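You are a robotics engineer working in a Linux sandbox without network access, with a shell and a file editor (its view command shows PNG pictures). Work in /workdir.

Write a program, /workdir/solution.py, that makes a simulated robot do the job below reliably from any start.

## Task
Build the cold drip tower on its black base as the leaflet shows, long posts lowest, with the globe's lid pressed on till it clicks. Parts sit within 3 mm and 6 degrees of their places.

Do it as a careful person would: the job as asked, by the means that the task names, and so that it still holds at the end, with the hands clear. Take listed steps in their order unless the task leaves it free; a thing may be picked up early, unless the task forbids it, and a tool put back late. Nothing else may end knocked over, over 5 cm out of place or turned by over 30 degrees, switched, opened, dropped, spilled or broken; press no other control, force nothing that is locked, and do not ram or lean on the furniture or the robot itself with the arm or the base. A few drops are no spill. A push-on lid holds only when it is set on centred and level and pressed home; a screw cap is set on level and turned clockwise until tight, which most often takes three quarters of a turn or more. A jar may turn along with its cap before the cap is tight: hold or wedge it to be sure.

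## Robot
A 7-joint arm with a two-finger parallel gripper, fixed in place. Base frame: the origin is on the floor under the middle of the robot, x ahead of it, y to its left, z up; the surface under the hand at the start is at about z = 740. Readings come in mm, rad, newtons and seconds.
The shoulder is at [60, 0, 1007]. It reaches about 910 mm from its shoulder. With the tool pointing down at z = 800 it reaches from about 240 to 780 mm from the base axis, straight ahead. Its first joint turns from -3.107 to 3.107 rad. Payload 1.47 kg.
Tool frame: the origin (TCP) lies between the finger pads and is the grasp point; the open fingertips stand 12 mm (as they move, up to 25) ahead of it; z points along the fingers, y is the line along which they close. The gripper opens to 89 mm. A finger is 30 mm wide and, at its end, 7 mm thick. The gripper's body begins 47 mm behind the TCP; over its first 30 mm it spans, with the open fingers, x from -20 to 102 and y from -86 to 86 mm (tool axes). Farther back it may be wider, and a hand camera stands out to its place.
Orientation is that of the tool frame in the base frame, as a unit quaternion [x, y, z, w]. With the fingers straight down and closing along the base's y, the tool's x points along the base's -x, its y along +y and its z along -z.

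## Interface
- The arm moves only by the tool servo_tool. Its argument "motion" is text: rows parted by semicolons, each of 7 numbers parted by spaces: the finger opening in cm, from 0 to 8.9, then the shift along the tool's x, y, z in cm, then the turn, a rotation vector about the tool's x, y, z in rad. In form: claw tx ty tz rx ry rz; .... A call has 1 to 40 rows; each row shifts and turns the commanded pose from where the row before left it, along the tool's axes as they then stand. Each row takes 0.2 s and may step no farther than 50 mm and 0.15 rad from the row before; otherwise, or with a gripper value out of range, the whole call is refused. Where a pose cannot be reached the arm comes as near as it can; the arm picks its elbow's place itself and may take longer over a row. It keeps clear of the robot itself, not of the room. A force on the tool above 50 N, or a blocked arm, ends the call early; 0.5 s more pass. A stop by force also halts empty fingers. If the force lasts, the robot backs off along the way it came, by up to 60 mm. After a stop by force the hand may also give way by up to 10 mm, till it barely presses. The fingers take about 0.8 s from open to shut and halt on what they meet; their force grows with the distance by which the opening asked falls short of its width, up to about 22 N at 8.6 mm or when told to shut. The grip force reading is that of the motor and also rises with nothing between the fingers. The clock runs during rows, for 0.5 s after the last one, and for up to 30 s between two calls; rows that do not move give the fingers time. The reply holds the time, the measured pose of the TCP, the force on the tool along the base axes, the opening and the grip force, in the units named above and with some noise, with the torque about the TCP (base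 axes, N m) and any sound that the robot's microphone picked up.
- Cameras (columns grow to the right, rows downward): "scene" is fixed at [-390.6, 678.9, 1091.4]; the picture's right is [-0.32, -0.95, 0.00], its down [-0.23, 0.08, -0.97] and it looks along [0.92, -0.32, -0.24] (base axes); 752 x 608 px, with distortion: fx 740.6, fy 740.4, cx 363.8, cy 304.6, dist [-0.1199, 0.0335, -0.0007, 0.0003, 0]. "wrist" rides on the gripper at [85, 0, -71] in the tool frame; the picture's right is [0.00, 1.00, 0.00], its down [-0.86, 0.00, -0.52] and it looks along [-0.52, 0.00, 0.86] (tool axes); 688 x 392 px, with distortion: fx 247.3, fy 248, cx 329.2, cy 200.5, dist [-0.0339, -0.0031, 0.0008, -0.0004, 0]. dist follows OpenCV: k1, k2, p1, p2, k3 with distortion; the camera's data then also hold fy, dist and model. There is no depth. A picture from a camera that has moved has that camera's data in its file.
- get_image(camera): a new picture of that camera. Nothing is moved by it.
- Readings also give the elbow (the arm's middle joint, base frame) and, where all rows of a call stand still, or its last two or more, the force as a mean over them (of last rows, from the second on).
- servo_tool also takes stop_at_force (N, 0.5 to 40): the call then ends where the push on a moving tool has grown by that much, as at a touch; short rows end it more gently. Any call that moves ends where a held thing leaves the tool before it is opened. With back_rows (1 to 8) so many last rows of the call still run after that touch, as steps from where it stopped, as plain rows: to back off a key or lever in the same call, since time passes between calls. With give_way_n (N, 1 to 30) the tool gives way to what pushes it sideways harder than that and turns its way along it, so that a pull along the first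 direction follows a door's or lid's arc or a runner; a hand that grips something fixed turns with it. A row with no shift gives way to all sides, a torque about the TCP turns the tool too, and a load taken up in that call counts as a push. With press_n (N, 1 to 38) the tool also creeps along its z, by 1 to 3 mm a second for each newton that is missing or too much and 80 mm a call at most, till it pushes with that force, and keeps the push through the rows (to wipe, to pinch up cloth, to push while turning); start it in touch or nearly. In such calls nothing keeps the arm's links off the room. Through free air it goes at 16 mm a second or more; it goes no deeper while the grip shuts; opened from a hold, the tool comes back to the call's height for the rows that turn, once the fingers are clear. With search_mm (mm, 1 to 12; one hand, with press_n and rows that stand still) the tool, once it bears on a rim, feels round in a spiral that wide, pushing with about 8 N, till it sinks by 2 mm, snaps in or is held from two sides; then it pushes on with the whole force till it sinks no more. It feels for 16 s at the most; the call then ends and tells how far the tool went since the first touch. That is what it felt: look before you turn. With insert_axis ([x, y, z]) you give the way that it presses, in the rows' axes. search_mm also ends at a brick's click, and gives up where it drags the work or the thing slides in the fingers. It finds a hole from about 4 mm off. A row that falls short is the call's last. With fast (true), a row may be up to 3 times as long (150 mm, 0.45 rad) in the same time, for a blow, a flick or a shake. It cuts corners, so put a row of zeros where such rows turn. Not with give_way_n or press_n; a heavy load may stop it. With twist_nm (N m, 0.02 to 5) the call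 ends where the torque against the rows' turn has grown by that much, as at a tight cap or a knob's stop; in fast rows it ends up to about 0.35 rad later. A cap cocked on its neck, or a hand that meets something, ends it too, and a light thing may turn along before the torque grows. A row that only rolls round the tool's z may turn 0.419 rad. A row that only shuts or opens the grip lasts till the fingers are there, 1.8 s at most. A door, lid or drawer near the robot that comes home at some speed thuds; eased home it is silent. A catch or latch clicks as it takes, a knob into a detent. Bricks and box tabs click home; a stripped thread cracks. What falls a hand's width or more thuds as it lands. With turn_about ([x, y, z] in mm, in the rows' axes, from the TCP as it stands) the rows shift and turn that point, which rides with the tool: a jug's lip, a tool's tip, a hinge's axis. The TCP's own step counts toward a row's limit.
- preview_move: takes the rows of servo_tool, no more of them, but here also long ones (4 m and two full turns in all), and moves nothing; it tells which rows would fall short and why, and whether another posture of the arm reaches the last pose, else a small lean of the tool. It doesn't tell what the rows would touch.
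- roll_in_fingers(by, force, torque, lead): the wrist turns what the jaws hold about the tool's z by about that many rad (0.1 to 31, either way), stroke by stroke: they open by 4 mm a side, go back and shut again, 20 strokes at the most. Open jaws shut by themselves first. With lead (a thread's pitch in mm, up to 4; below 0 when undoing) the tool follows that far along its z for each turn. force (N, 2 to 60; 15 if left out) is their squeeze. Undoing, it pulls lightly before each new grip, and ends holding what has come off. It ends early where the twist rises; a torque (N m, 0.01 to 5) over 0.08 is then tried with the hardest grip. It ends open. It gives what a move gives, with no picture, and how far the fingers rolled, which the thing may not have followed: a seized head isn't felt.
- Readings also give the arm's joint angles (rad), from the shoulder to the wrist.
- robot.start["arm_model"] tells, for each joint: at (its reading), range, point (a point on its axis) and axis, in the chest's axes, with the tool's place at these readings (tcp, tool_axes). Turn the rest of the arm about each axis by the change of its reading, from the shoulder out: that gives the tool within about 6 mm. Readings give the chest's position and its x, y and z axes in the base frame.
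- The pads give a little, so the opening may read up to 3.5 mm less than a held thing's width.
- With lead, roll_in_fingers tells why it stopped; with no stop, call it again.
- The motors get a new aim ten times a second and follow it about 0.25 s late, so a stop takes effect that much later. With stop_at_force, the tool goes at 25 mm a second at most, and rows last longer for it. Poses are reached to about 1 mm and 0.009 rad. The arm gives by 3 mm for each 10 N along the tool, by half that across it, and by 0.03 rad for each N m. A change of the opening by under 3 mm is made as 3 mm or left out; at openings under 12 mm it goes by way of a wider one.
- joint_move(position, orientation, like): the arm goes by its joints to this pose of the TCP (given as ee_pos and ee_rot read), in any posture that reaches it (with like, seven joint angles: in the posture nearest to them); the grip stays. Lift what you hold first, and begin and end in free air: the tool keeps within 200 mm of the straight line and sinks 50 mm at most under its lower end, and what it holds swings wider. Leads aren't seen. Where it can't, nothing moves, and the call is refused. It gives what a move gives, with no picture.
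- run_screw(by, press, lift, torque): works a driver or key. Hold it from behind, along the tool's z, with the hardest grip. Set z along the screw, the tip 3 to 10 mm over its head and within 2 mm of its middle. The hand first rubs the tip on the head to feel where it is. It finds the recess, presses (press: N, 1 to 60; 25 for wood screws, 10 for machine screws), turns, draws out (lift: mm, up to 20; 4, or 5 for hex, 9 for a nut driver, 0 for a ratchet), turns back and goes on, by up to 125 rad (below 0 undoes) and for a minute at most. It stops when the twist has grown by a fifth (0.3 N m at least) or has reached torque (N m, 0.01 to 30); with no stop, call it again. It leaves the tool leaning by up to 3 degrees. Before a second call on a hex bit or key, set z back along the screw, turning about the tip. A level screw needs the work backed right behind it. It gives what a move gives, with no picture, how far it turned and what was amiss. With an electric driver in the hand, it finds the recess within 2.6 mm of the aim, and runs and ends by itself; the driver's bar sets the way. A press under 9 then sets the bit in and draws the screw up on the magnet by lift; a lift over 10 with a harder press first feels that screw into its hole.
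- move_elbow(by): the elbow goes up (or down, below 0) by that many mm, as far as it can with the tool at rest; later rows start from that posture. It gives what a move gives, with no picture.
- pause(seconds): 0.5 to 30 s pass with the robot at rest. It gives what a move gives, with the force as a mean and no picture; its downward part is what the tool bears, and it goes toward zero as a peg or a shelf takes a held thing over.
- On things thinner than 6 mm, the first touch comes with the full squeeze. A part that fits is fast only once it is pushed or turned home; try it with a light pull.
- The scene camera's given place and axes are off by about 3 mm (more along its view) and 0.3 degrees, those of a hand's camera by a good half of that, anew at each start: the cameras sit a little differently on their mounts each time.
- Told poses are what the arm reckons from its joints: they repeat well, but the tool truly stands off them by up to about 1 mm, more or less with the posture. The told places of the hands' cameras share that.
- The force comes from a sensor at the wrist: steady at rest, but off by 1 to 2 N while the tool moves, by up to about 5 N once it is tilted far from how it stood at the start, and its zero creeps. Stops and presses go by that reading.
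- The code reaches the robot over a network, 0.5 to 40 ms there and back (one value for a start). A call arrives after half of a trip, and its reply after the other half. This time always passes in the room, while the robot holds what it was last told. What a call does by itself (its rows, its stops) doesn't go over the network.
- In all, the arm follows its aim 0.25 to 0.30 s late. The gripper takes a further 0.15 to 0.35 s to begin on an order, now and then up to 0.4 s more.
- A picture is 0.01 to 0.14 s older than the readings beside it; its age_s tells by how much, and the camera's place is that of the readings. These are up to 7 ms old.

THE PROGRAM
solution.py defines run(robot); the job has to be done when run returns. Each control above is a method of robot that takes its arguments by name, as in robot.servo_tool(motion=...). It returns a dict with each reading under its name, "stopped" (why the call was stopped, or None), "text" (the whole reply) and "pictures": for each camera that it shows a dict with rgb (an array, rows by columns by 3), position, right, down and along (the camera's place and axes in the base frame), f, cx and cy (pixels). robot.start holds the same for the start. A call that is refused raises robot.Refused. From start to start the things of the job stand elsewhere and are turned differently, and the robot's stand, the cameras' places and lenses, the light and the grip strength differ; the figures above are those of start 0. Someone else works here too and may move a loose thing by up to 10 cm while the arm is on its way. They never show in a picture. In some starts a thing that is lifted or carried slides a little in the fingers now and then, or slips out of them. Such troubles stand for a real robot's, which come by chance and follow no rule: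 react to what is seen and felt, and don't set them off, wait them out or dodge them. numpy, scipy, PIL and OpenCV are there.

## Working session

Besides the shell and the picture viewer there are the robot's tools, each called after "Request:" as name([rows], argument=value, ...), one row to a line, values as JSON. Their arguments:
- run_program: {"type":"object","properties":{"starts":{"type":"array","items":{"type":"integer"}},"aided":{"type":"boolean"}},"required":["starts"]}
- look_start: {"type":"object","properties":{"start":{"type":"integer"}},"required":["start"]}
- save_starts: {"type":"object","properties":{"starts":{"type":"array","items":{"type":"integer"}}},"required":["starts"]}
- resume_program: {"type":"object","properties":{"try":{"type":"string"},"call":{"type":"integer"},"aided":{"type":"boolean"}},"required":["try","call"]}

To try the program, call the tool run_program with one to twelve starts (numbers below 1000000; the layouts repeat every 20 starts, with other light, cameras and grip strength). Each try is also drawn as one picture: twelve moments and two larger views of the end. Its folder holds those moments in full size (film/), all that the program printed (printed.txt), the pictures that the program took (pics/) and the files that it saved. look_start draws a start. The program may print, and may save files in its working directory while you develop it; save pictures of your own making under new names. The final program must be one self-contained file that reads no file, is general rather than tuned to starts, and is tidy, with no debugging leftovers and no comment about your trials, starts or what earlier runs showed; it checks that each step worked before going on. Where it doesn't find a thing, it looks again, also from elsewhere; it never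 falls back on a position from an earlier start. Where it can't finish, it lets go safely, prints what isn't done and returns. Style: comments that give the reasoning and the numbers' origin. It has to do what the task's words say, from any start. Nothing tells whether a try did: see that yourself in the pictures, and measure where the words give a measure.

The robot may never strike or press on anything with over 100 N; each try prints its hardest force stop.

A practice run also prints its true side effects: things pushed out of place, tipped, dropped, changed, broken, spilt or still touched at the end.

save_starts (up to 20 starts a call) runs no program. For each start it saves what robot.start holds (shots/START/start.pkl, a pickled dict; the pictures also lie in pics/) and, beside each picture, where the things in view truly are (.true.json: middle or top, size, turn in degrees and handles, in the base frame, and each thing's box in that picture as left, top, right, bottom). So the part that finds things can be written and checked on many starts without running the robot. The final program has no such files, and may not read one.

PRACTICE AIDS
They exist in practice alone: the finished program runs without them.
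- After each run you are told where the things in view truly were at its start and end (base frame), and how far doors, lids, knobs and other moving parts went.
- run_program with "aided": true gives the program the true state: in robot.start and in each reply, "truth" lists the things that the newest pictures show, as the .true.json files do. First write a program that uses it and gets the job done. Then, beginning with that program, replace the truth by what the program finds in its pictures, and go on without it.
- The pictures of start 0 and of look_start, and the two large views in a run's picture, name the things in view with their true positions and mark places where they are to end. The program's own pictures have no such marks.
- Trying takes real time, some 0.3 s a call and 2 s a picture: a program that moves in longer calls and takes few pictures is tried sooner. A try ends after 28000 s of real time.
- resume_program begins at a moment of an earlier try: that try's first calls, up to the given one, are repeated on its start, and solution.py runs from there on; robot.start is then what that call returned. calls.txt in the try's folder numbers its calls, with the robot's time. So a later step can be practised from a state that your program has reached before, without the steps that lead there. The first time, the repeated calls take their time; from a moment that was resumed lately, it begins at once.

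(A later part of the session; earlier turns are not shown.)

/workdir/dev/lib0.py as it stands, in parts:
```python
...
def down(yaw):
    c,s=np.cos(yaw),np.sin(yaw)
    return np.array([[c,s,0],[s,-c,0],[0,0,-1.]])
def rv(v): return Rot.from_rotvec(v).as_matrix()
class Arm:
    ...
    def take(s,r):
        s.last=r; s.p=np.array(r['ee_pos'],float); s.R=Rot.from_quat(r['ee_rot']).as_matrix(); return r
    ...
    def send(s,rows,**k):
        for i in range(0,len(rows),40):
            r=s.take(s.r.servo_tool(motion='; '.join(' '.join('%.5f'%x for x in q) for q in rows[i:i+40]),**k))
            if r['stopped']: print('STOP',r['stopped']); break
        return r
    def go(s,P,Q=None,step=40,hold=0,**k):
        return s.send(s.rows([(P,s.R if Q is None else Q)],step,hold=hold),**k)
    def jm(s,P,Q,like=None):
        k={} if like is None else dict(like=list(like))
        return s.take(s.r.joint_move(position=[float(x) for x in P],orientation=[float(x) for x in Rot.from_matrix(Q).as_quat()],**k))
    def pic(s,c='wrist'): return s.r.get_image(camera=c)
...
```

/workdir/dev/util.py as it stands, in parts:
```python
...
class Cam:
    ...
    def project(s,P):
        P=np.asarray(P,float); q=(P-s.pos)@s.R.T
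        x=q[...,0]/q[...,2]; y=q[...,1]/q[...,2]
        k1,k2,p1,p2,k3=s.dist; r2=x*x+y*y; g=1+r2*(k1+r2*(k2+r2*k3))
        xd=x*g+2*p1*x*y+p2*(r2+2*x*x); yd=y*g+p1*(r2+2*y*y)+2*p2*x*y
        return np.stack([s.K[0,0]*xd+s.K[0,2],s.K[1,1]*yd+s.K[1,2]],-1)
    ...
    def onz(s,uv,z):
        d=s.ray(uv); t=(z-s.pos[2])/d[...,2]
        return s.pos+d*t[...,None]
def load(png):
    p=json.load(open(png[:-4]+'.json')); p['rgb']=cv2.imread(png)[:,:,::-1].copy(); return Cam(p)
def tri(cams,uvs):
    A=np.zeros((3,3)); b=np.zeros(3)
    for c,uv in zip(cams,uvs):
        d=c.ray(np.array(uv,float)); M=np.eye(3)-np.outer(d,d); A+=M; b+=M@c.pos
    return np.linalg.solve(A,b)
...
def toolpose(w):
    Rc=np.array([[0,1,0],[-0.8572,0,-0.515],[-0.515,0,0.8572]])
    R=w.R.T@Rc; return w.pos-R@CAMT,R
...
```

View /workdir/pics/t.png

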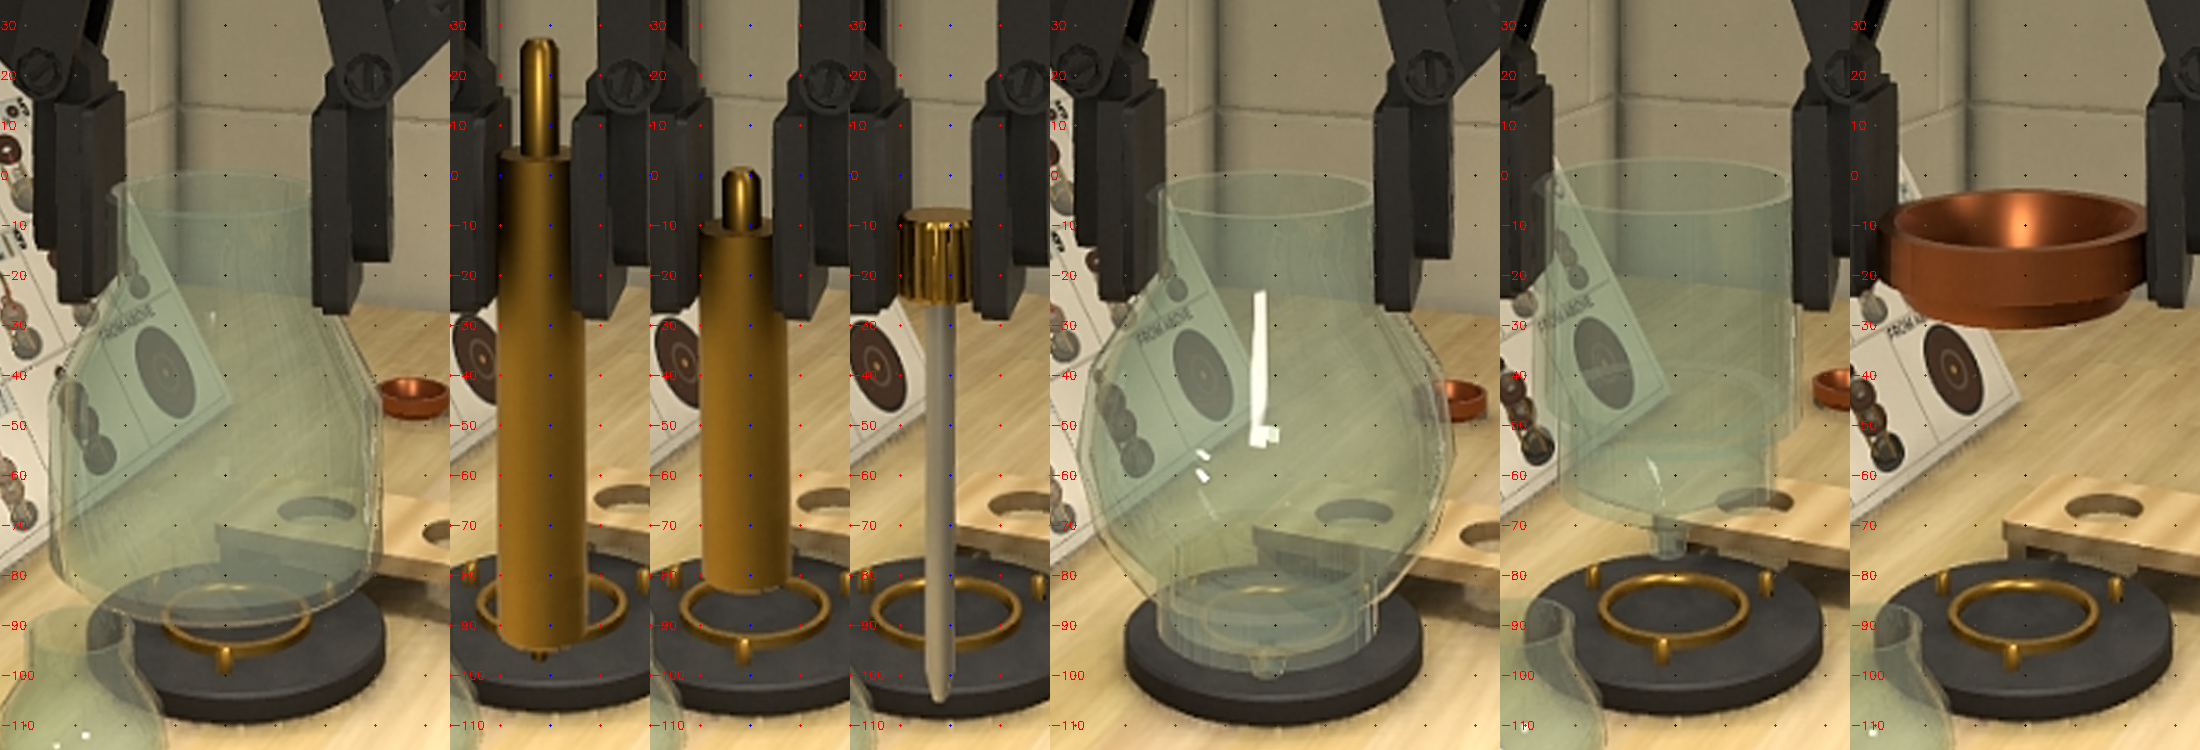

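View /workdir/pics/t2.png

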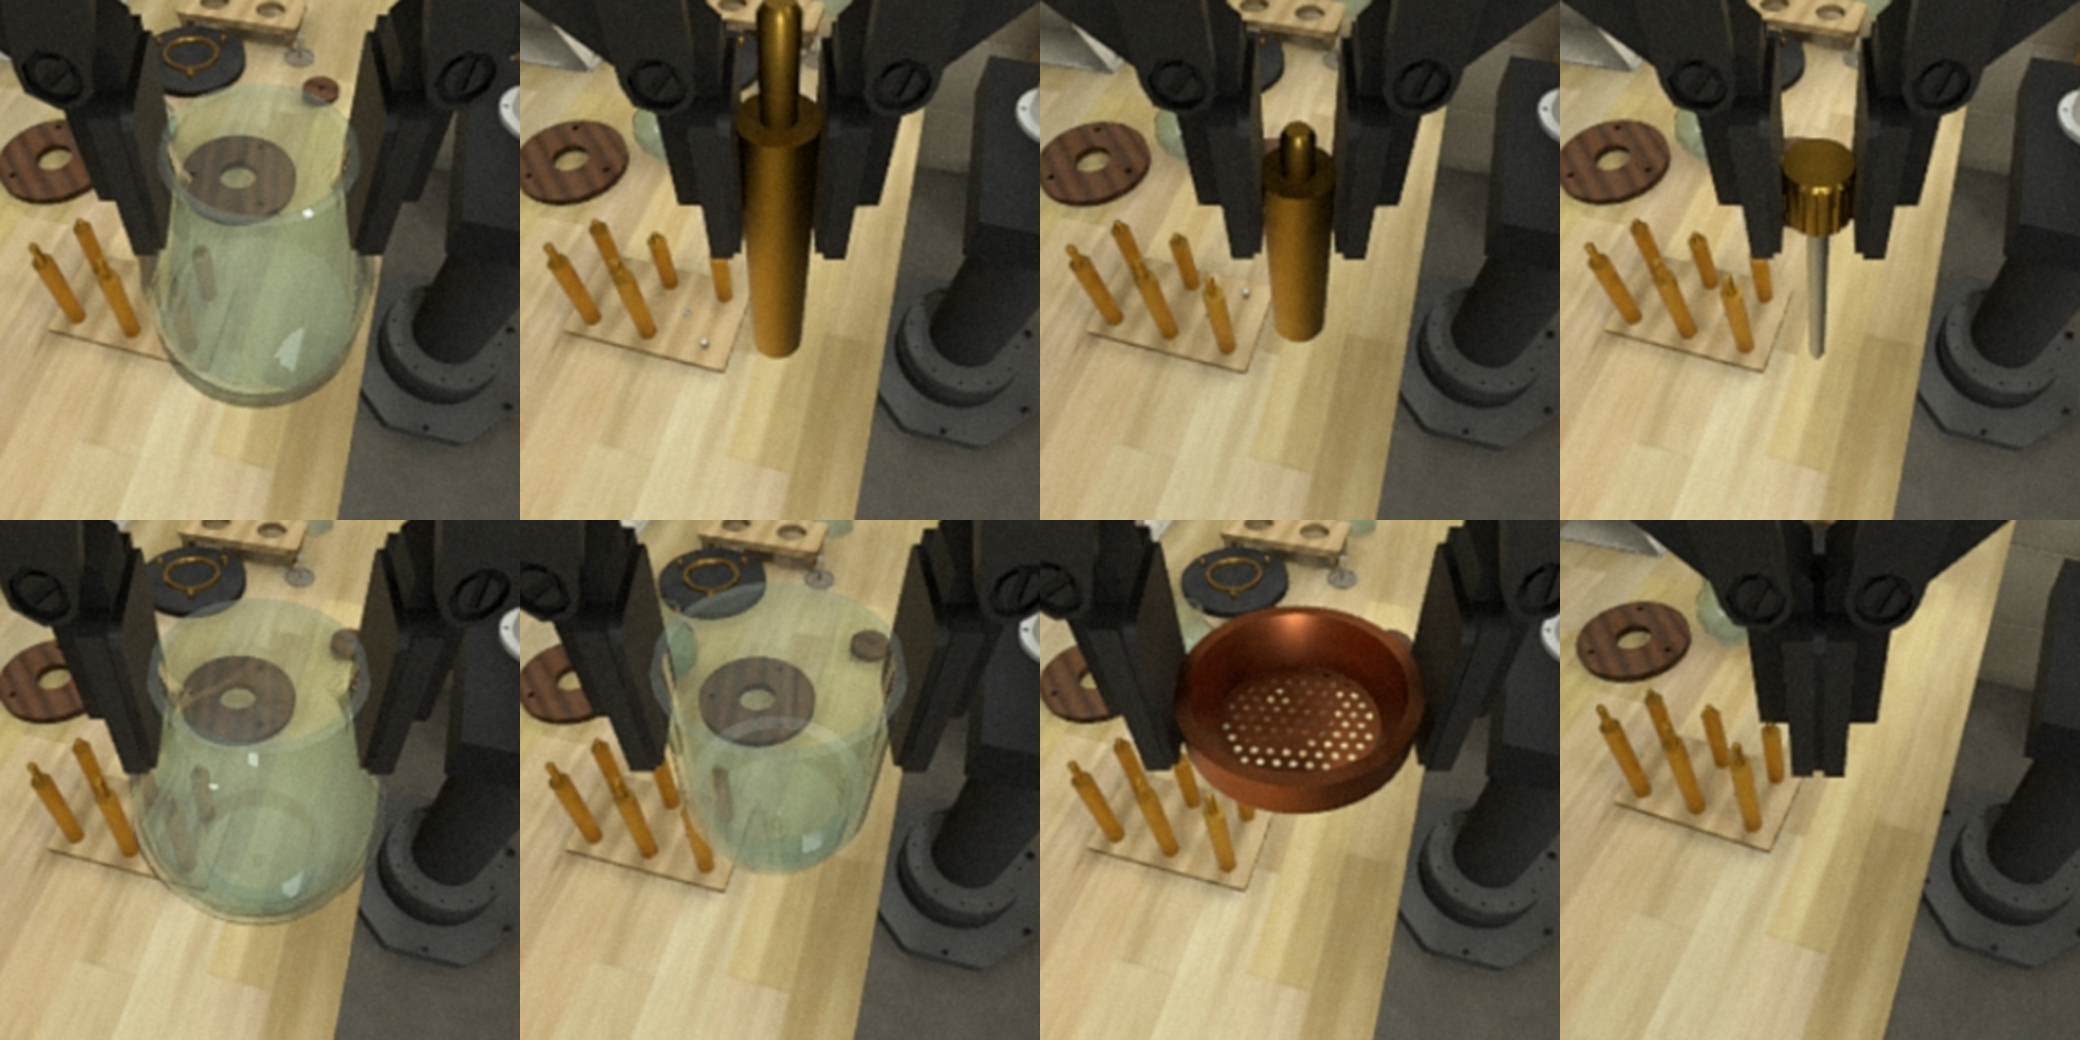

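```bash
cd /workdir/dev; python3 - <<'E'
from util import *
from scipy.optimize import least_squares
D='../runs/004_start5/pics/'
def P(f,xy,i,j):
    # coordinates in my 1.5x montage tile -> raw pixel
    x=(xy[0]-i*510+0.5)/1.5-0.5+190; y=(xy[1]-j*438+0.5)/1.5-0.5+100
    return load(D+f+'_wrist.png'),[687-x,391-y]
def T(*l): 
    c,u=zip(*l); return np.round(tri(c,u),1)
print('pins',T(P('008',(290,362),0,0),P('013',(735,159),1,0)),T(P('008',(139,211),0,0),P('013',(881,249),1,0)),T(P('008',(320,156),0,0),P('013',(671,309),1,0)))
c,u=P('083',(1270,242),2,0)
for xy in ((1299,131),(1143,273),(1369,340),(1219,243),(1322,243),(1133,273),(1154,273),(1105,262),(1434,262)):
    c,u=P('083',xy,2,0); q=c.onz(np.array(u),752); print(q.round(1),np.hypot(q[0]-433,q[1]-224),np.degrees(np.arctan2(q[1]-224,q[0]-433)))
for z in (770,774,778):
  for xy in ((1118,753),(1222,753),(1320,753),(1424,753),(1060,760),(1482,760),(1270,657),(1270,865)):
    c,u=P('103',xy,2,1); print(c.onz(np.array(u),z).round(1),end=' ')
  print()
print(T(P('103',(1170,753),2,1),P('107',(1866,615),3,1)),T(P('103',(1372,753),2,1),P('107',(1706,615),3,1)))
E
```

```text
pins [547.7  66.6 763.6] [620.2   1.1 763.6] [527.4 -28.8 764.7]
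[417.5 171.2 752. ] 55.058096585716605 -106.33880453628785
[485.7 239.4 752. ] 54.91092032909361 16.30731717374645
[393.1 264.5 752. ] 56.81868236598168 134.5843280443611
[454.3 226.7 752. ] 21.484489321484645 7.316296371690051
[409.4 226.7 752. ] 23.79711290373717 173.43600501402392
[490.  239.5 752. ] 59.02096445973561 15.186366995229207
[481.  239.4 752. ] 50.42738978728588 17.752246444929742
[502.8 235.1 752. ] 70.6972808809818 9.038052911559733
[361.6 235.1 752. ] 72.2222639294945 171.1923735991521
[ 589.9 -102.2  770. ] [ 542.3 -102.5  770. ] [ 497.8 -102.4  770. ] [ 450.3 -101.8  770. ] [616.1 -98.9 770. ] [424.2 -98.3 770. ] [ 520.5 -146.7  770. ] [520.6 -60.6 770. ] 
[ 588.3 -102.1  774. ] [ 541.8 -102.4  774. ] [ 498.3 -102.3  774. ] [ 451.8 -101.7  774. ] [614.  -98.8 774. ] [426.2 -98.3 774. ] [ 520.5 -145.6  774. ] [520.6 -61.3 774. ] 
[ 586.8 -102.   778. ] [ 541.3 -102.3  778. ] [ 498.8 -102.1  778. ] [ 453.3 -101.6  778. ] [611.9 -98.8 778. ] [428.3 -98.2 778. ] [ 520.4 -144.5  778. ] [520.6 -62.1 778. ] 
[ 567.9 -102.6  767.4] [ 474.  -102.2  767.2]
```

```bash
cd /workdir/dev; cat lib0.py > ../solution.py; cat >> ../solution.py <<'E'
def grip(a,w,n=1):
    a.grip=w/10; r=a.send([[a.grip,0,0,0,0,0,0]]*n); return r
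def show(r,tag): print('  ',tag,r['ee_pos'],r['wrist_force'],r['width'],r['finger_force'],r['stopped'],[ (k,r[k]) for k in r if k not in KEYS])
KEYS=['stopped', 'text', 'clock', 'ee_pos', 'ee_rot', 'wrist_force', 'ft_torque', 'width', 'finger_force', 'joint angles', 'elbow', "joints allow a turn about the tool's z of", 'chest position', 'chest axes', 'pictures','truth','mean force']
def things(a):
    t=a.pic('scene')['truth']
    return t['things'] if isinstance(t,dict) else t
def where(a,name,near):
    l=[t for t in things(a) if t['name']==name]
    return min(l,key=lambda t:np.hypot(t['centre'][0]-near[0],t['centre'][1]-near[1]))
def fine(a,P,Q):
    for i in range(2):
        a.go(P,Q,hold=2)
        if np.linalg.norm(a.p-P)<0.4: break
def run(robot):
    a=Arm(robot)
    r=a.go([450,-200,1050],down(np.pi))
    r=a.jm([450,0,1050],down(0),like=[0,0,0,1.8,0,1.3,0])
    sc=robot.start['pictures']['scene']
    az=np.arctan2(sc['along'][1],sc['along'][0])+np.pi
    S=np.array([330,520,1100.])
    a.go([400,300,1100],down(0.6))
    a.go(S,down(az-np.pi/2),hold=2); a.pic('scene'); a.pic()
    a.go(S+[0,0,-120],down(az-np.pi/2),hold=2); a.pic('scene'); a.pic()
    a.go([400,300,1100],down(0.6))
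    B=np.array([565,12,0.]); pins=[B+56*np.array([np.cos(t),np.sin(t),0]) for t in np.radians([108,-12,-132])]
    def job(name,near,zg,w,yaw,dst,zp,yaw2,off=0,showit=False,H=1000,over=25,press=False,wopen=None):
        print(name)
        a.grip=w/10
        a.go([a.p[0],a.p[1],H]); a.go([near[0],near[1],H],down(yaw))
        t=where(a,name,near)
        P=np.array([*t['centre'][:2],zg])+down(yaw)[:,1]*off
        fine(a,P+[0,0,30],down(yaw)); r=a.go(P,down(yaw),stop_at_force=5,step=10,hold=2); show(r,'down')
        r=grip(a,0,3); show(r,'grip')
        a.go(a.p+[0,0,60],step=15); a.go([P[0],P[1],H]); show(a.take(robot.pause(seconds=0.5)),'up')
        if showit:
            a.go([400,200,1100],down(0.5)); a.go(S,down(az),hold=2); a.pic('scene'); a.pic()
            a.go(S,Rot.from_euler('z',az).as_matrix()@rv([0,-0.6,0])@down(0),hold=2); a.pic('scene'); a.pic()
            a.go(S,down(az)); a.go([400,200,1100],down(0.5))
        Q=down(yaw2); D=np.array([dst[0],dst[1],zp])+Q[:,1]*off
        a.go([D[0],D[1],max(H,zp+over)],Q); fine(a,D+[0,0,over],Q); a.pic()
        r=a.go(D-[0,0,6],Q,stop_at_force=5,step=3); show(r,'touch'); print('   left',a.p-D)
        if a.p[2]-D[2]>2.5 or press:
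            r=a.send([[a.grip,0,0,0,0,0,0]]*2,press_n=25 if press else 8,search_mm=4); show(r,'search'); print('   left',a.p-D); print(r['text'])
        a.pic()
        r=grip(a,wopen or w,2); show(r,'open'); a.go(a.p+[0,0,40],step=10); a.pic()
        print('   ->',where(a,name,dst))
    job('small carafe',(425,-195),820,70,0,B,836,0)
    for x,p in zip((416,476,536),pins): job('long post',(x,455),850,34,0.0,p,856,float(np.arctan2(p[1]-B[1],p[0]-B[0])+np.pi/2)%np.pi-np.pi/2+0 if 0 else [1.885,-0.2,0.84][int((x-416)/60)],H=1020)
    job('tower plate',(433,224),764,70,np.radians(15-90+120),B,764+113,np.radians(108-90),off=43.9,showit=True)
    job('grounds cylinder',(387,-297),815,75,0,B,815+101,0,over=35,H=1020)
    job('filter disc',(415,-44),788,26,0,B,788+127,0,showit=True,over=60,H=1020,wopen=18)
    job('drip spreader',(605,-395),765,75,0,B,765+169,0,H=1020)
    for x,p in zip((416,476,536),pins): job('short post',(x,395),825,34,0.0,p,825+115,[1.885,-0.2,0.84][int((x-416)/60)],H=1050)
    job('tower plate',(667,252),764,70,np.radians(51-90),B,764+196,np.radians(108-90),off=43.9,H=1050)
    job('water globe',(550,209),842,70,0,B,842+191,0,H=1100,over=30)
    job('globe lid',(367,40),765,70,0,B,765+281,0,showit=True,H=1100,press=True)
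    job('drip valve rod',(500,-305),850,34,0,B,850+211,0,H=1170,over=95)
    a.go([400,200,1170]); a.pic('scene')
E
sed -i "s/job('filter disc',(415,-44),788,26,0,/job('filter disc',(415,-44),788,20,-1.57,/" ../solution.py
```

```text
(no output)
```

Request:
run_program(starts=[5], aided=true)

```text
start 5: the program ran to its end; ended at 494 s after 339 calls; force stops 0; side effects: none; picture: runs/006_start5/film.png
truly, at the start (base frame, mm): tower base middle [565.0, 12.0, 754.0], turned 18.0 degrees; small carafe middle [425.0, -195.0, 777.0], turned -15.0 degrees; long post middle [416.0, 455.0, 809.0], turned -90.0 degrees; long post middle [476.0, 455.0, 809.0], turned -90.0 degrees; long post middle [536.0, 455.0, 809.0], turned -90.0 degrees; tower plate middle [433.0, 224.0, 746.0], turned -75.0 degrees; short post middle [416.0, 395.0, 791.0], turned -90.0 degrees; short post middle [476.0, 395.0, 791.0], turned -90.0 degrees; short post middle [536.0, 395.0, 791.0], turned -90.0 degrees; tower plate middle [667.0, 252.0, 746.0], turned -39.0 degrees; grounds cylinder middle [387.0, -297.0, 777.0], turned 42.0 degrees; filter disc middle [415.0, -44.0, 757.0], turned 44.0 degrees; drip spreader middle [605.0, -395.0, 748.0], turned -35.0 degrees; water globe middle [550.0, 209.0, 788.0], turned -119.0 degrees; drip valve rod middle [500.0, -305.0, 794.0], turned -90.0 degrees; globe lid middle [367.0, 40.0, 749.0], turned 174.0 degrees
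truly, at the end (base frame, mm): tower base middle [566.0, 12.0, 754.0], turned 18.0 degrees; small carafe middle [565.0, 13.0, 793.0], turned -15.0 degrees; long post middle [548.0, 65.0, 815.0], turned 20.0 degrees; long post middle [620.0, 1.0, 815.0], turned -101.0 degrees; long post middle [529.0, -29.0, 816.0], turned -42.0 degrees; tower plate middle [566.0, 12.0, 858.0], turned -102.0 degrees; short post middle [548.0, 65.0, 905.0], turned 19.0 degrees; short post middle [619.0, 1.0, 905.0], turned -100.0 degrees; short post middle [528.0, -29.0, 905.0], turned -41.0 degrees; tower plate middle [565.0, 12.0, 940.0], turned 18.0 degrees; grounds cylinder middle [566.0, 11.0, 873.0], turned 42.0 degrees; filter disc middle [565.0, 11.0, 884.0], turned 135.0 degrees; drip spreader middle [565.0, 11.0, 912.0], turned -34.0 degrees; water globe middle [566.0, 12.0, 973.0], turned -117.0 degrees; drip valve rod middle [565.0, 12.0, 1001.0], turned -89.0 degrees; globe lid middle [566.0, 12.0, 1024.0], turned 176.0 degrees
stopped in row 2: it sank and bears again, or is held from two sides; the commanded pose is now the measured one
   open [568.3, 11.4, 1027.3] [-0.4, -0.5, -0.6] 70.4 0.1 None []
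   -> {'name': 'water globe', 'centre': [566.0, 12.0, 973.0], 'size': [74.0, 76.0, 96.0], 'yaw': -117.0, 'tilt': 0, 'foot_top_z': [925.0, 1021.0]}
globe lid
   down [367.6, 40.4, 765.0] [-0.1, -0.5, -0.3] 70.4 0.0 None []
   grip [367.6, 40.4, 765.0] [-0.1, -0.5, -0.4] 51.7 21.1 None []
   up [366.6, 37.9, 1099.7] [-0.2, -0.6, -0.6] 51.7 20.5 None []
   touch [565.7, 12.6, 1040.5] [0.2, -0.8, 0.1] 51.7 20.5 None []
   left [ 0.7  0.6 -5.5]
   search [565.8, 12.6, 1038.1] [0.0, -1.0, 7.3] 51.3 20.4 None [('the tool went since the first touch', [-0.2, 0.2, -1.8])]
   left [ 0.8  0.6 -7.9]
clock: 457.6
ee_pos: [565.8, 12.6, 1038.1]
ee_rot: [1.0, -0.013, 0.005, 0.004]
wrist_force: [0.0, -1.0, 7.3]
mean force: [-0.49, -0.69, 7.22]
ft_torque: [0.12, -0.06, 0.0]
width: 51.3
finger_force: 20.4
joint angles: [-0.047, 0.084, 0.079, 1.738, -0.016, 1.311, 0.063]
elbow: [137.0, 1.1, 1294.9]
joints allow a turn about the tool's z of: [2.967, -2.967]
the tool went since the first touch: [-0.2, 0.2, -1.8]
chest position: [-0.2, -0.1, 1007.0]
chest axes: [[1.0, 0.0, 0.0001], [0.0, 1.0, 0.0], [-0.0001, 0.0, 1.0]]
   open [565.9, 12.5, 1038.4] [-0.5, -0.6, -0.3] 70.0 0.1 None []
   -> {'name': 'globe lid', 'centre': [566.0, 12.0, 1024.0], 'size': [51.0, 51.0, 18.0], 'yaw': 176.0, 'tilt': 0, 'foot_top_z': [1015.0, 1033.0]}
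drip valve rod
   down [500.3, -304.8, 850.0] [-0.7, -0.4, -0.3] 34.1 0.0 None []
   grip [500.3, -304.9, 850.2] [-0.7, -0.3, 0.0] 18.0 21.3 None []
   up [499.4, -305.1, 1169.6] [-0.7, -0.5, -0.9] 18.0 21.2 None []
STOP stopped in row 34: the force on the tool changed by as much as was asked; the commanded pose now lies on the row's line, as far along as the tool got
   touch [566.0, 12.2, 1058.7] [-0.7, -0.9, 0.0] 18.0 20.5 stopped in row 34: the force on the tool changed by as much as was asked; the commanded pose now lies on the row's line, as far along as the tool got [('stopped in row 34', "the force on the tool changed by as much as was asked; the commanded pose now lies on the row's line, as far along as the tool got")]
   left [ 1.   0.2 -2.3]
   open [565.2, 11.6, 1058.7] [-0.5, -0.6, -0.5] 33.7 0.0 None [('heard', 'snap')]
   -> {'name': 'drip valve rod', 'centre': [565.0, 12.0, 1001.0], 'size': [18.0, 18.0, 96.0], 'yaw': -89.0, 'tilt': 0, 'foot_top_z': [953.0, 1049.0]}
```

```bash
cd /workdir/dev; grep -v -e '^STOP' -e '^clock' -e '^ee_' -e '^chest' -e '^joint' -e '^elbow' -e '^ft_' -e '^width' -e '^finger' -e '^wrist' ../runs/006_start5/printed.txt | sed -e 's/stopped in row [0-9]*: the force on the tool changed.*/TOUCH/' -e "s/'name': //; s/'size.*'yaw/'yaw/" | grep -v -e '   down' | cut -c1-230
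```

```text
small carafe
   grip [424.5, -195.2, 820.7] [-0.1, -0.5, -0.2] 43.6 20.4 None []
   up [425.3, -194.9, 999.3] [-0.3, -0.2, -1.0] 43.6 20.5 None []
   touch [565.6, 11.8, 837.2] [-0.3, -0.1, 0.2] 43.6 20.7 TOUCH
   left [ 0.6 -0.2  1.2]
   open [565.6, 11.8, 837.2] [-0.2, 0.0, -0.1] 70.0 0.0 None []
   -> {'small carafe', 'centre': [565.0, 13.0, 793.0], 'yaw': -15.0, 'tilt': 0, 'foot_top_z': [756.0, 830.0]}
long post
   grip [416.0, 455.9, 850.1] [-0.2, -0.1, -0.1] 18.0 20.8 None []
   up [416.1, 454.4, 1019.8] [-0.2, -0.4, -1.1] 18.0 20.9 None []
   touch [547.9, 65.1, 856.4] [0.8, -0.7, 0.3] 18.0 21.3 TOUCH
   left [ 0.20495168 -0.15916491  0.4       ]
   open [547.2, 65.3, 856.0] [0.1, -0.4, -0.1] 34.1 0.0 None []
   -> {'long post', 'centre': [548.0, 65.0, 815.0], 'yaw': 19.0, 'tilt': 0, 'foot_top_z': [756.0, 875.0]}
long post
   grip [475.2, 454.9, 850.2] [-0.2, -0.1, -0.6] 18.0 21.0 None []
   up [476.5, 455.7, 1019.6] [-0.4, -0.5, -1.2] 18.0 20.9 None []
   touch [620.2, 0.5, 856.1] [0.0, 0.0, 0.1] 18.0 21.3 TOUCH
   left [0.42373436 0.14305469 0.1       ]
   open [620.2, 0.5, 856.1] [-0.1, -0.3, -0.4] 34.1 0.0 None []
   -> {'long post', 'centre': [619.0, 1.0, 815.0], 'yaw': -102.0, 'tilt': 0, 'foot_top_z': [756.0, 875.0]}
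long post
   grip [535.5, 454.9, 850.2] [-0.2, -0.2, 0.0] 18.0 20.7 None []
   up [536.3, 454.9, 1018.6] [-0.1, -0.3, -1.2] 18.0 21.2 None []
   touch [528.2, -29.7, 856.1] [-0.2, -0.2, 0.3] 18.0 21.3 TOUCH
   left [ 0.67131396 -0.08388977  0.1       ]
   open [527.5, -30.3, 856.1] [-0.3, -0.2, -0.2] 34.1 0.0 None []
   -> {'long post', 'centre': [528.0, -29.0, 815.0], 'yaw': -42.0, 'tilt': 0, 'foot_top_z': [756.0, 875.0]}
tower plate
   grip [463.4, 193.5, 764.3] [-0.3, -0.3, -0.1] 53.7 20.3 None []
   up [464.1, 193.3, 999.7] [-0.3, -0.5, -1.5] 53.7 20.7 None []
   touch [579.3, -29.9, 876.5] [-0.7, -0.4, -0.1] 53.2 20.5 TOUCH
   left [ 0.73415395 -0.14861893 -0.5       ]
   open [578.5, -30.4, 876.5] [-0.2, -0.5, -0.2] 70.0 0.1 None []
   -> {'tower plate', 'centre': [565.0, 12.0, 858.0], 'yaw': -102.0, 'tilt': 0, 'foot_top_z': [852.0, 864.0]}
grounds cylinder
   grip [386.3, -297.3, 815.6] [-0.1, -0.8, 0.0] 53.7 20.3 None []
   up [387.4, -296.1, 1019.5] [-0.5, -0.5, -1.2] 53.7 21.0 None []
   touch [565.6, 12.8, 912.0] [-1.1, -0.6, 3.0] 53.7 21.3 None []
   left [ 0.6  0.8 -4. ]
   open [565.3, 13.0, 909.9] [-0.7, -0.6, 0.0] 74.8 0.1 None []
   -> {'grounds cylinder', 'centre': [566.0, 13.0, 873.0], 'yaw': 42.0, 'tilt': 0, 'foot_top_z': [836.0, 910.0]}
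filter disc
   grip [415.4, -44.2, 788.2] [-0.5, -0.7, -0.2] 11.7 20.4 None []
   up [415.4, -43.5, 1020.3] [-0.6, -0.5, -0.5] 11.7 20.5 None []
   touch [566.3, 11.7, 915.4] [-0.2, -0.3, 0.5] 11.7 21.0 TOUCH
   left [ 1.3 -0.3  0.4]
   open [565.3, 11.3, 915.4] [-0.4, 0.0, -0.3] 17.6 0.1 None []
   -> {'filter disc', 'centre': [565.0, 11.0, 884.0], 'yaw': 134.0, 'tilt': 0, 'foot_top_z': [867.0, 902.0]}
drip spreader
   grip [605.3, -395.6, 765.3] [-0.4, -0.2, 0.1] 56.1 20.9 None []
   up [603.2, -394.9, 1019.0] [-0.4, -0.2, -0.5] 56.1 20.0 None []
   touch [565.1, 11.9, 929.1] [-0.9, -0.3, 1.9] 56.1 21.1 None []
   left [ 0.1 -0.1 -4.9]
   open [564.6, 11.6, 928.4] [-0.3, -0.3, 0.2] 74.8 0.0 None []
   -> {'drip spreader', 'centre': [565.0, 12.0, 912.0], 'yaw': -35.0, 'tilt': 0, 'foot_top_z': [904.0, 920.0]}
short post
   grip [415.4, 395.1, 825.4] [-0.4, -0.4, 0.2] 18.0 21.0 None []
   up [415.7, 395.4, 1050.1] [-0.3, -0.5, -0.7] 18.0 20.4 None []
   touch [548.5, 64.8, 939.5] [-0.4, -0.7, 0.3] 18.0 20.9 TOUCH
   left [ 0.80495168 -0.45916491 -0.5       ]
   open [548.0, 65.5, 939.2] [-0.3, -0.5, -0.1] 34.1 0.1 None []
   -> {'short post', 'centre': [548.0, 66.0, 905.0], 'yaw': 18.0, 'tilt': 0, 'foot_top_z': [864.0, 946.0]}
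short post
   grip [475.5, 395.4, 825.0] [-0.4, -0.4, -0.3] 18.0 20.9 None []
   up [475.8, 394.2, 1049.9] [-0.2, 0.0, -1.0] 18.0 20.7 None []
   touch [619.6, 0.4, 939.1] [-0.9, -0.2, 0.4] 18.0 21.4 TOUCH
   left [-0.17626564  0.04305469 -0.9       ]
   open [619.6, 0.3, 939.1] [-0.6, -0.4, -0.2] 34.1 0.0 None []
   -> {'short post', 'centre': [620.0, 1.0, 905.0], 'yaw': -102.0, 'tilt': 0, 'foot_top_z': [864.0, 946.0]}
short post
   grip [536.4, 395.1, 825.2] [-0.6, -0.2, -0.1] 18.0 20.7 None []
   up [535.2, 394.7, 1050.2] [-0.5, -0.3, -0.8] 18.0 21.2 None []
   touch [528.3, -29.4, 939.3] [-0.7, 0.1, 0.0] 18.0 21.1 TOUCH
   left [ 0.77131396  0.21611023 -0.7       ]
   open [527.3, -30.0, 939.4] [-0.3, -0.2, -0.6] 34.1 0.0 None []
   -> {'short post', 'centre': [528.0, -30.0, 905.0], 'yaw': -42.0, 'tilt': 0, 'foot_top_z': [864.0, 946.0]}
tower plate
   grip [639.6, 218.4, 764.2] [-0.6, -0.4, 0.2] 53.7 20.9 None []
   up [639.3, 218.0, 1049.9] [-0.3, -0.4, -1.5] 53.7 20.4 None []
   touch [578.6, -29.6, 957.8] [-0.2, -0.6, -0.3] 53.7 20.9 TOUCH
   left [ 0.03415395  0.15138107 -2.2       ]
   open [578.7, -29.6, 957.8] [-0.4, -0.4, -0.3] 70.0 0.1 None []
   -> {'tower plate', 'centre': [565.0, 12.0, 858.0], 'yaw': -102.0, 'tilt': 0, 'foot_top_z': [852.0, 864.0]}
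water globe
   grip [549.8, 209.3, 842.2] [-0.6, -0.2, 0.0] 47.3 20.6 None []
   up [549.4, 209.9, 1100.0] [-0.6, -0.3, -1.3] 47.3 20.6 None []
   touch [565.1, 12.1, 1038.1] [-1.1, -0.6, -0.9] 47.3 21.2 TOUCH
   left [0.1 0.1 5.1]
   search [568.4, 11.5, 1027.3] [-0.9, -0.4, -0.3] 46.9 19.7 stopped in row 2: it sank and bears again, or is held from two sides; the commanded pose is now the measured one [('the tool went since the first touch', [2.5, -0.7, -10
   left [ 3.4 -0.5 -5.7]
mean force: [-1.88, -0.19, 5.99]
the tool went since the first touch: [2.5, -0.7, -10.9]
stopped in row 2: it sank and bears again, or is held from two sides; the commanded pose is now the measured one
   open [568.3, 11.4, 1027.3] [-0.4, -0.5, -0.6] 70.4 0.1 None []
   -> {'water globe', 'centre': [566.0, 12.0, 973.0], 'yaw': -117.0, 'tilt': 0, 'foot_top_z': [925.0, 1021.0]}
globe lid
   grip [367.6, 40.4, 765.0] [-0.1, -0.5, -0.4] 51.7 21.1 None []
   up [366.6, 37.9, 1099.7] [-0.2, -0.6, -0.6] 51.7 20.5 None []
   touch [565.7, 12.6, 1040.5] [0.2, -0.8, 0.1] 51.7 20.5 None []
   left [ 0.7  0.6 -5.5]
   search [565.8, 12.6, 1038.1] [0.0, -1.0, 7.3] 51.3 20.4 None [('the tool went since the first touch', [-0.2, 0.2, -1.8])]
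   left [ 0.8  0.6 -7.9]
mean force: [-0.49, -0.69, 7.22]
the tool went since the first touch: [-0.2, 0.2, -1.8]
   open [565.9, 12.5, 1038.4] [-0.5, -0.6, -0.3] 70.0 0.1 None []
   -> {'globe lid', 'centre': [566.0, 12.0, 1024.0], 'yaw': 176.0, 'tilt': 0, 'foot_top_z': [1015.0, 1033.0]}
drip valve rod
   grip [500.3, -304.9, 850.2] [-0.7, -0.3, 0.0] 18.0 21.3 None []
   up [499.4, -305.1, 1169.6] [-0.7, -0.5, -0.9] 18.0 21.2 None []
   touch [566.0, 12.2, 1058.7] [-0.7, -0.9, 0.0] 18.0 20.5 TOUCH
   left [ 1.   0.2 -2.3]
   open [565.2, 11.6, 1058.7] [-0.5, -0.6, -0.5] 33.7 0.0 None [('heard', 'snap')]
   -> {'drip valve rod', 'centre': [565.0, 12.0, 1001.0], 'yaw': -89.0, 'tilt': 0, 'foot_top_z': [953.0, 1049.0]}
```

View /workdir/runs/006_start5/film.png

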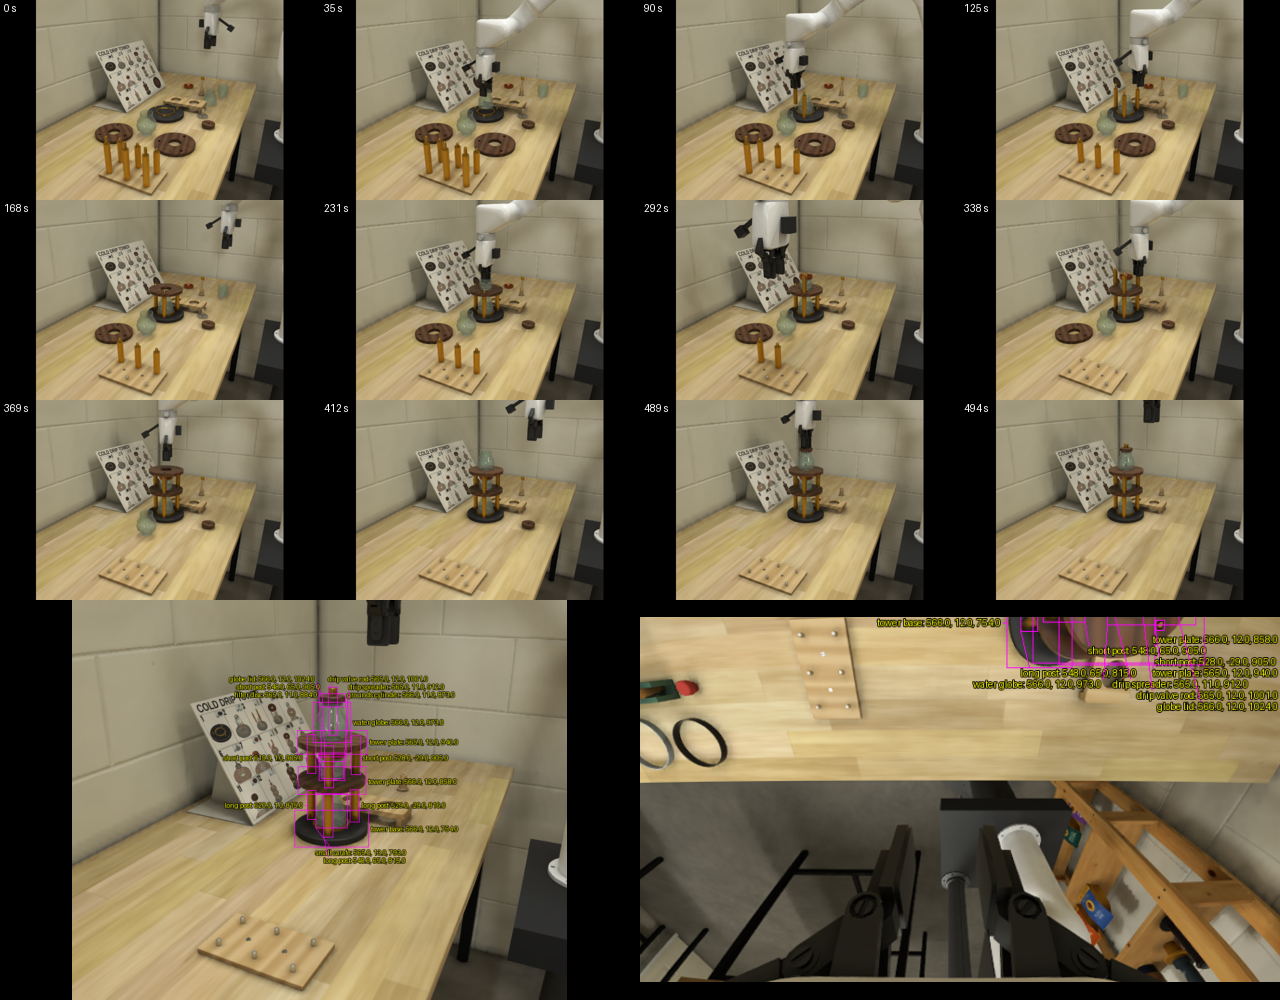

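```bash
cd /workdir/dev; tail -48 ../runs/006_start5/calls.txt | tr '\n' ';'; python3 - <<'E'
from util import *
D='../runs/006_start5/pics/'
ss=sorted(glob.glob(D+'*scene.png')); ws=sorted(glob.glob(D+'*wrist.png'))
print([f[-13:-10] for f in ss]); print([f[-13:-10] for f in ws])
w=load(ws[1]); p,R=toolpose(w); s=load(ss[1]); print(p,R)
def plane(cam,P,e,ax,rr,zz,sc):
    r=np.arange(-rr,rr,1/sc); z=np.arange(zz[1],zz[0],-1/sc)
    uv=cam.project(P+r[None,:,None]*e+z[:,None,None]*ax).astype(np.float32)
    im=cv2.remap(cam.rgb,uv[...,0],uv[...,1],cv2.INTER_CUBIC)[:,:,::-1].copy()
    im=np.clip((im/255.)**0.6*255,0,255).astype(np.uint8)
    for g in range(-200,300,10):
        for h in range(-200,300,10):
            cv2.circle(im,(int((g+rr)*sc),int((zz[1]-h)*sc)),1,(0,0,255) if g%50 and h%50 else (255,0,0),-1)
        cv2.putText(im,str(g),(0,int((zz[1]-g)*sc)+4),0,0.4,(0,0,255),1)
    return im
w=load(ws[2]); p,R=toolpose(w); s=load(ss[2])
A=plane(s,p,R[:,0],-R[:,2],120,(-30,250),3)
D='../runs/005_start5/pics/'
L=[]
for a,b in (('045','046'),('048','049'),('051','052')):
    p,R=toolpose(load(D+b+'_wrist.png')); L.append(plane(load(D+a+'_scene.png'),p,R[:,1],-R[:,2],90,(-35,105),3))
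L.append(L[0]*0)
cv2.imwrite('../pics/t.png',np.hstack([A,np.vstack([np.hstack(L[:2]),np.hstack(L[2:])])]))
E
```

```text
292 412.1 s get_image;293 414.7 s servo_tool;294 416.9 s servo_tool;295 418.6 s servo_tool;296 420.0 s servo_tool;297 421.9 s servo_tool;298 423.0 s pause;299 424.5 s servo_tool;300 427.7 s servo_tool;301 427.7 s get_image;302 427.8 s get_image;303 429.7 s servo_tool;304 429.8 s get_image;305 429.8 s get_image;306 431.4 s servo_tool;307 434.3 s servo_tool;308 436.4 s servo_tool;309 437.6 s servo_tool;310 437.6 s get_image;311 440.4 s servo_tool;312 457.6 s servo_tool;313 457.6 s get_image;314 459.6 s servo_tool;315 460.9 s servo_tool;316 461.0 s get_image;317 461.0 s get_image;318 462.3 s servo_tool;319 464.6 s servo_tool;320 464.7 s get_image;321 467.3 s servo_tool;322 468.4 s servo_tool;323 470.6 s servo_tool;324 472.4 s servo_tool;325 473.7 s servo_tool;326 475.7 s servo_tool;327 476.7 s pause;328 479.2 s servo_tool;329 480.3 s servo_tool;330 481.5 s servo_tool;331 481.5 s get_image;332 489.2 s servo_tool;333 489.2 s get_image;334 490.6 s servo_tool;335 491.9 s servo_tool;336 491.9 s get_image;337 492.0 s get_image;338 494.0 s servo_tool;339 494.0 s get_image;['000', '006', '009', '015', '036', '039', '060', '063', '084', '088', '108', '111', '123', '126', '140', '143', '162', '165', '176', '179', '193', '196', '214', '217', '235', '238', '256', '259', '277', '280', '298', '301', '320', '323', '332', '335', '349', '352', '370', '372']
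['000', '007', '010', '029', '031', '035', '053', '055', '059', '077', '079', '083', '102', '104', '107', '124', '127', '134', '136', '139', '155', '158', '161', '177', '180', '186', '189', '192', '208', '210', '213', '229', '231', '234', '250', '252', '255', '270', '273', '276', '291', '294', '297', '312', '316', '319', '333', '336', '341', '345', '348', '363', '366', '369']
[ 330.49975441  520.64882773 1099.82148413] [[ 0.89346878  0.44911238 -0.00500563]
 [ 0.44911672 -0.89347435 -0.00107395]
 [-0.00495472 -0.00128854 -0.99999532]]
```

View /workdir/pics/t.png

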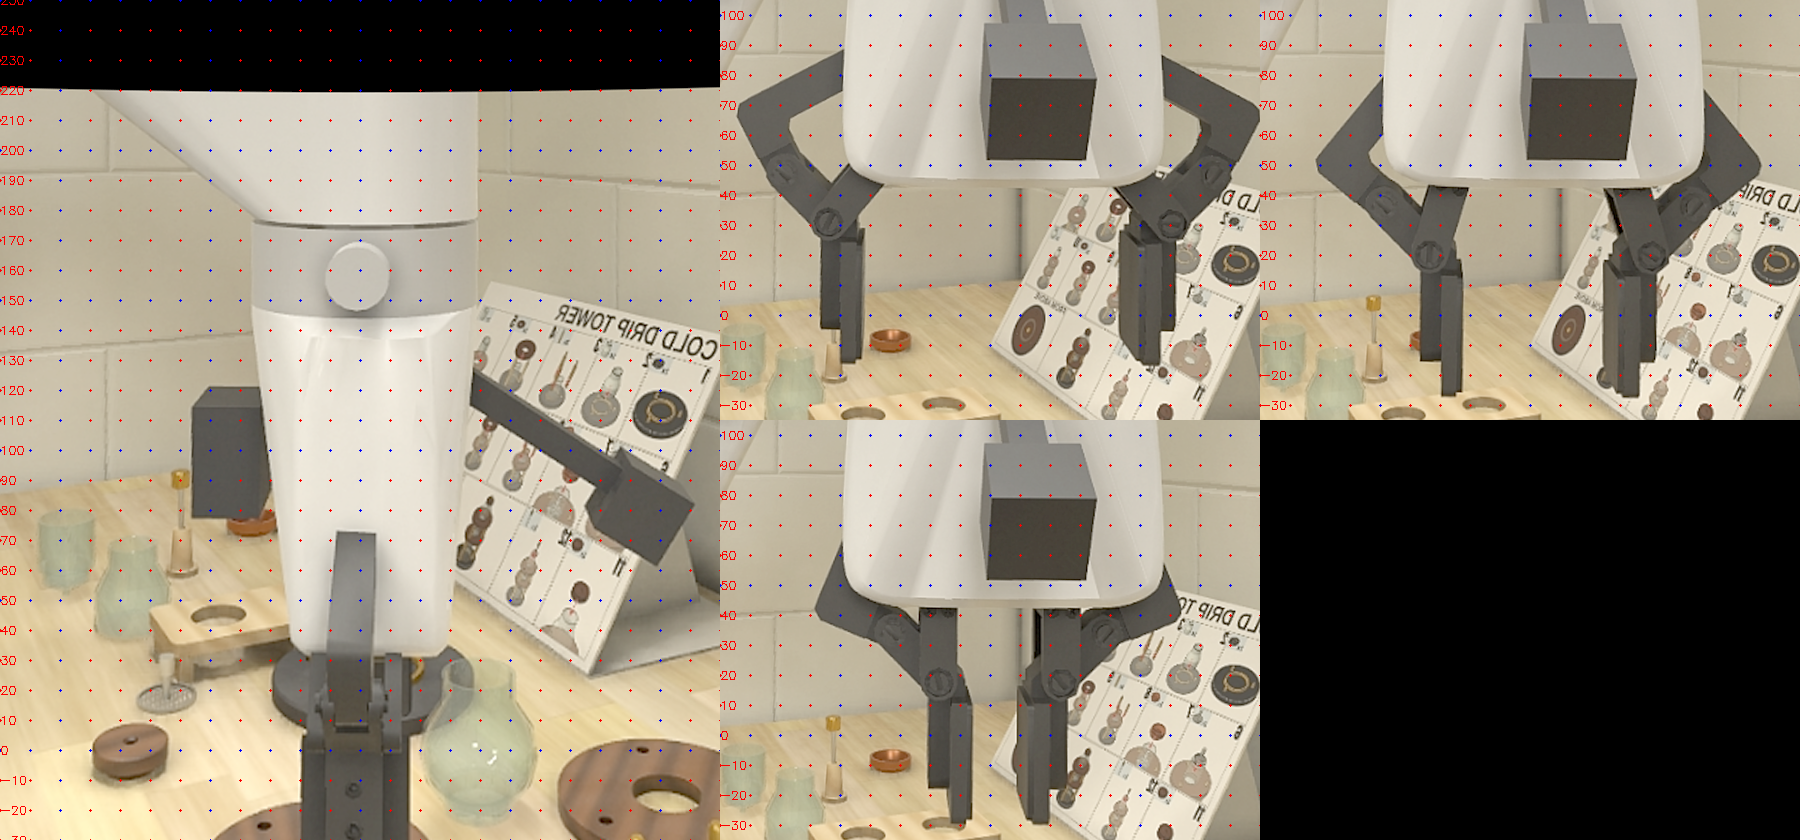

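```bash
cd /workdir/dev; cp ../solution.py aided0.py; cat lib0.py > ../solution.py; cat >> ../solution.py <<'E'
KEYS=['stopped', 'text', 'clock', 'ee_pos', 'ee_rot', 'wrist_force', 'ft_torque', 'width', 'finger_force', 'joint angles', 'elbow', "joints allow a turn about the tool's z of", 'chest position', 'chest axes', 'pictures','truth','mean force']
def show(r,tag): print('  ',tag,r['ee_pos'],r['wrist_force'],r['width'],[ (k,r[k]) for k in r if k not in KEYS and 'stopped' not in k])
def tr(a):
    t=a.pic('scene')['truth']; t=t['things'] if isinstance(t,dict) else t
    print([(x['name'],x['centre'],x['foot_top_z']) for x in t if x['name'] in('globe lid','water globe','tower base')])
def run(robot):
    a=Arm(robot); a.grip=0
    show(a.last,'s')
    for i in range(12):
        r=a.send([[0,0,0,0.12,0,0,0],[0,0,0,0,0,0,0],[0,0,0,0,0,0,0]]); show(r,i)
        if r['wrist_force'][2]>38: break
    tr(a)
    r=a.send([[0,0,0,-0.5,0,0,0]]); show(r,'rel')
    r=a.send([[7,0,0,0,0,0,0]]*2); show(r,'open'); a.grip=7
    r=a.go(a.p+[0,0,40]); show(r,'up'); tr(a)
E
```

```text
(no output)
```

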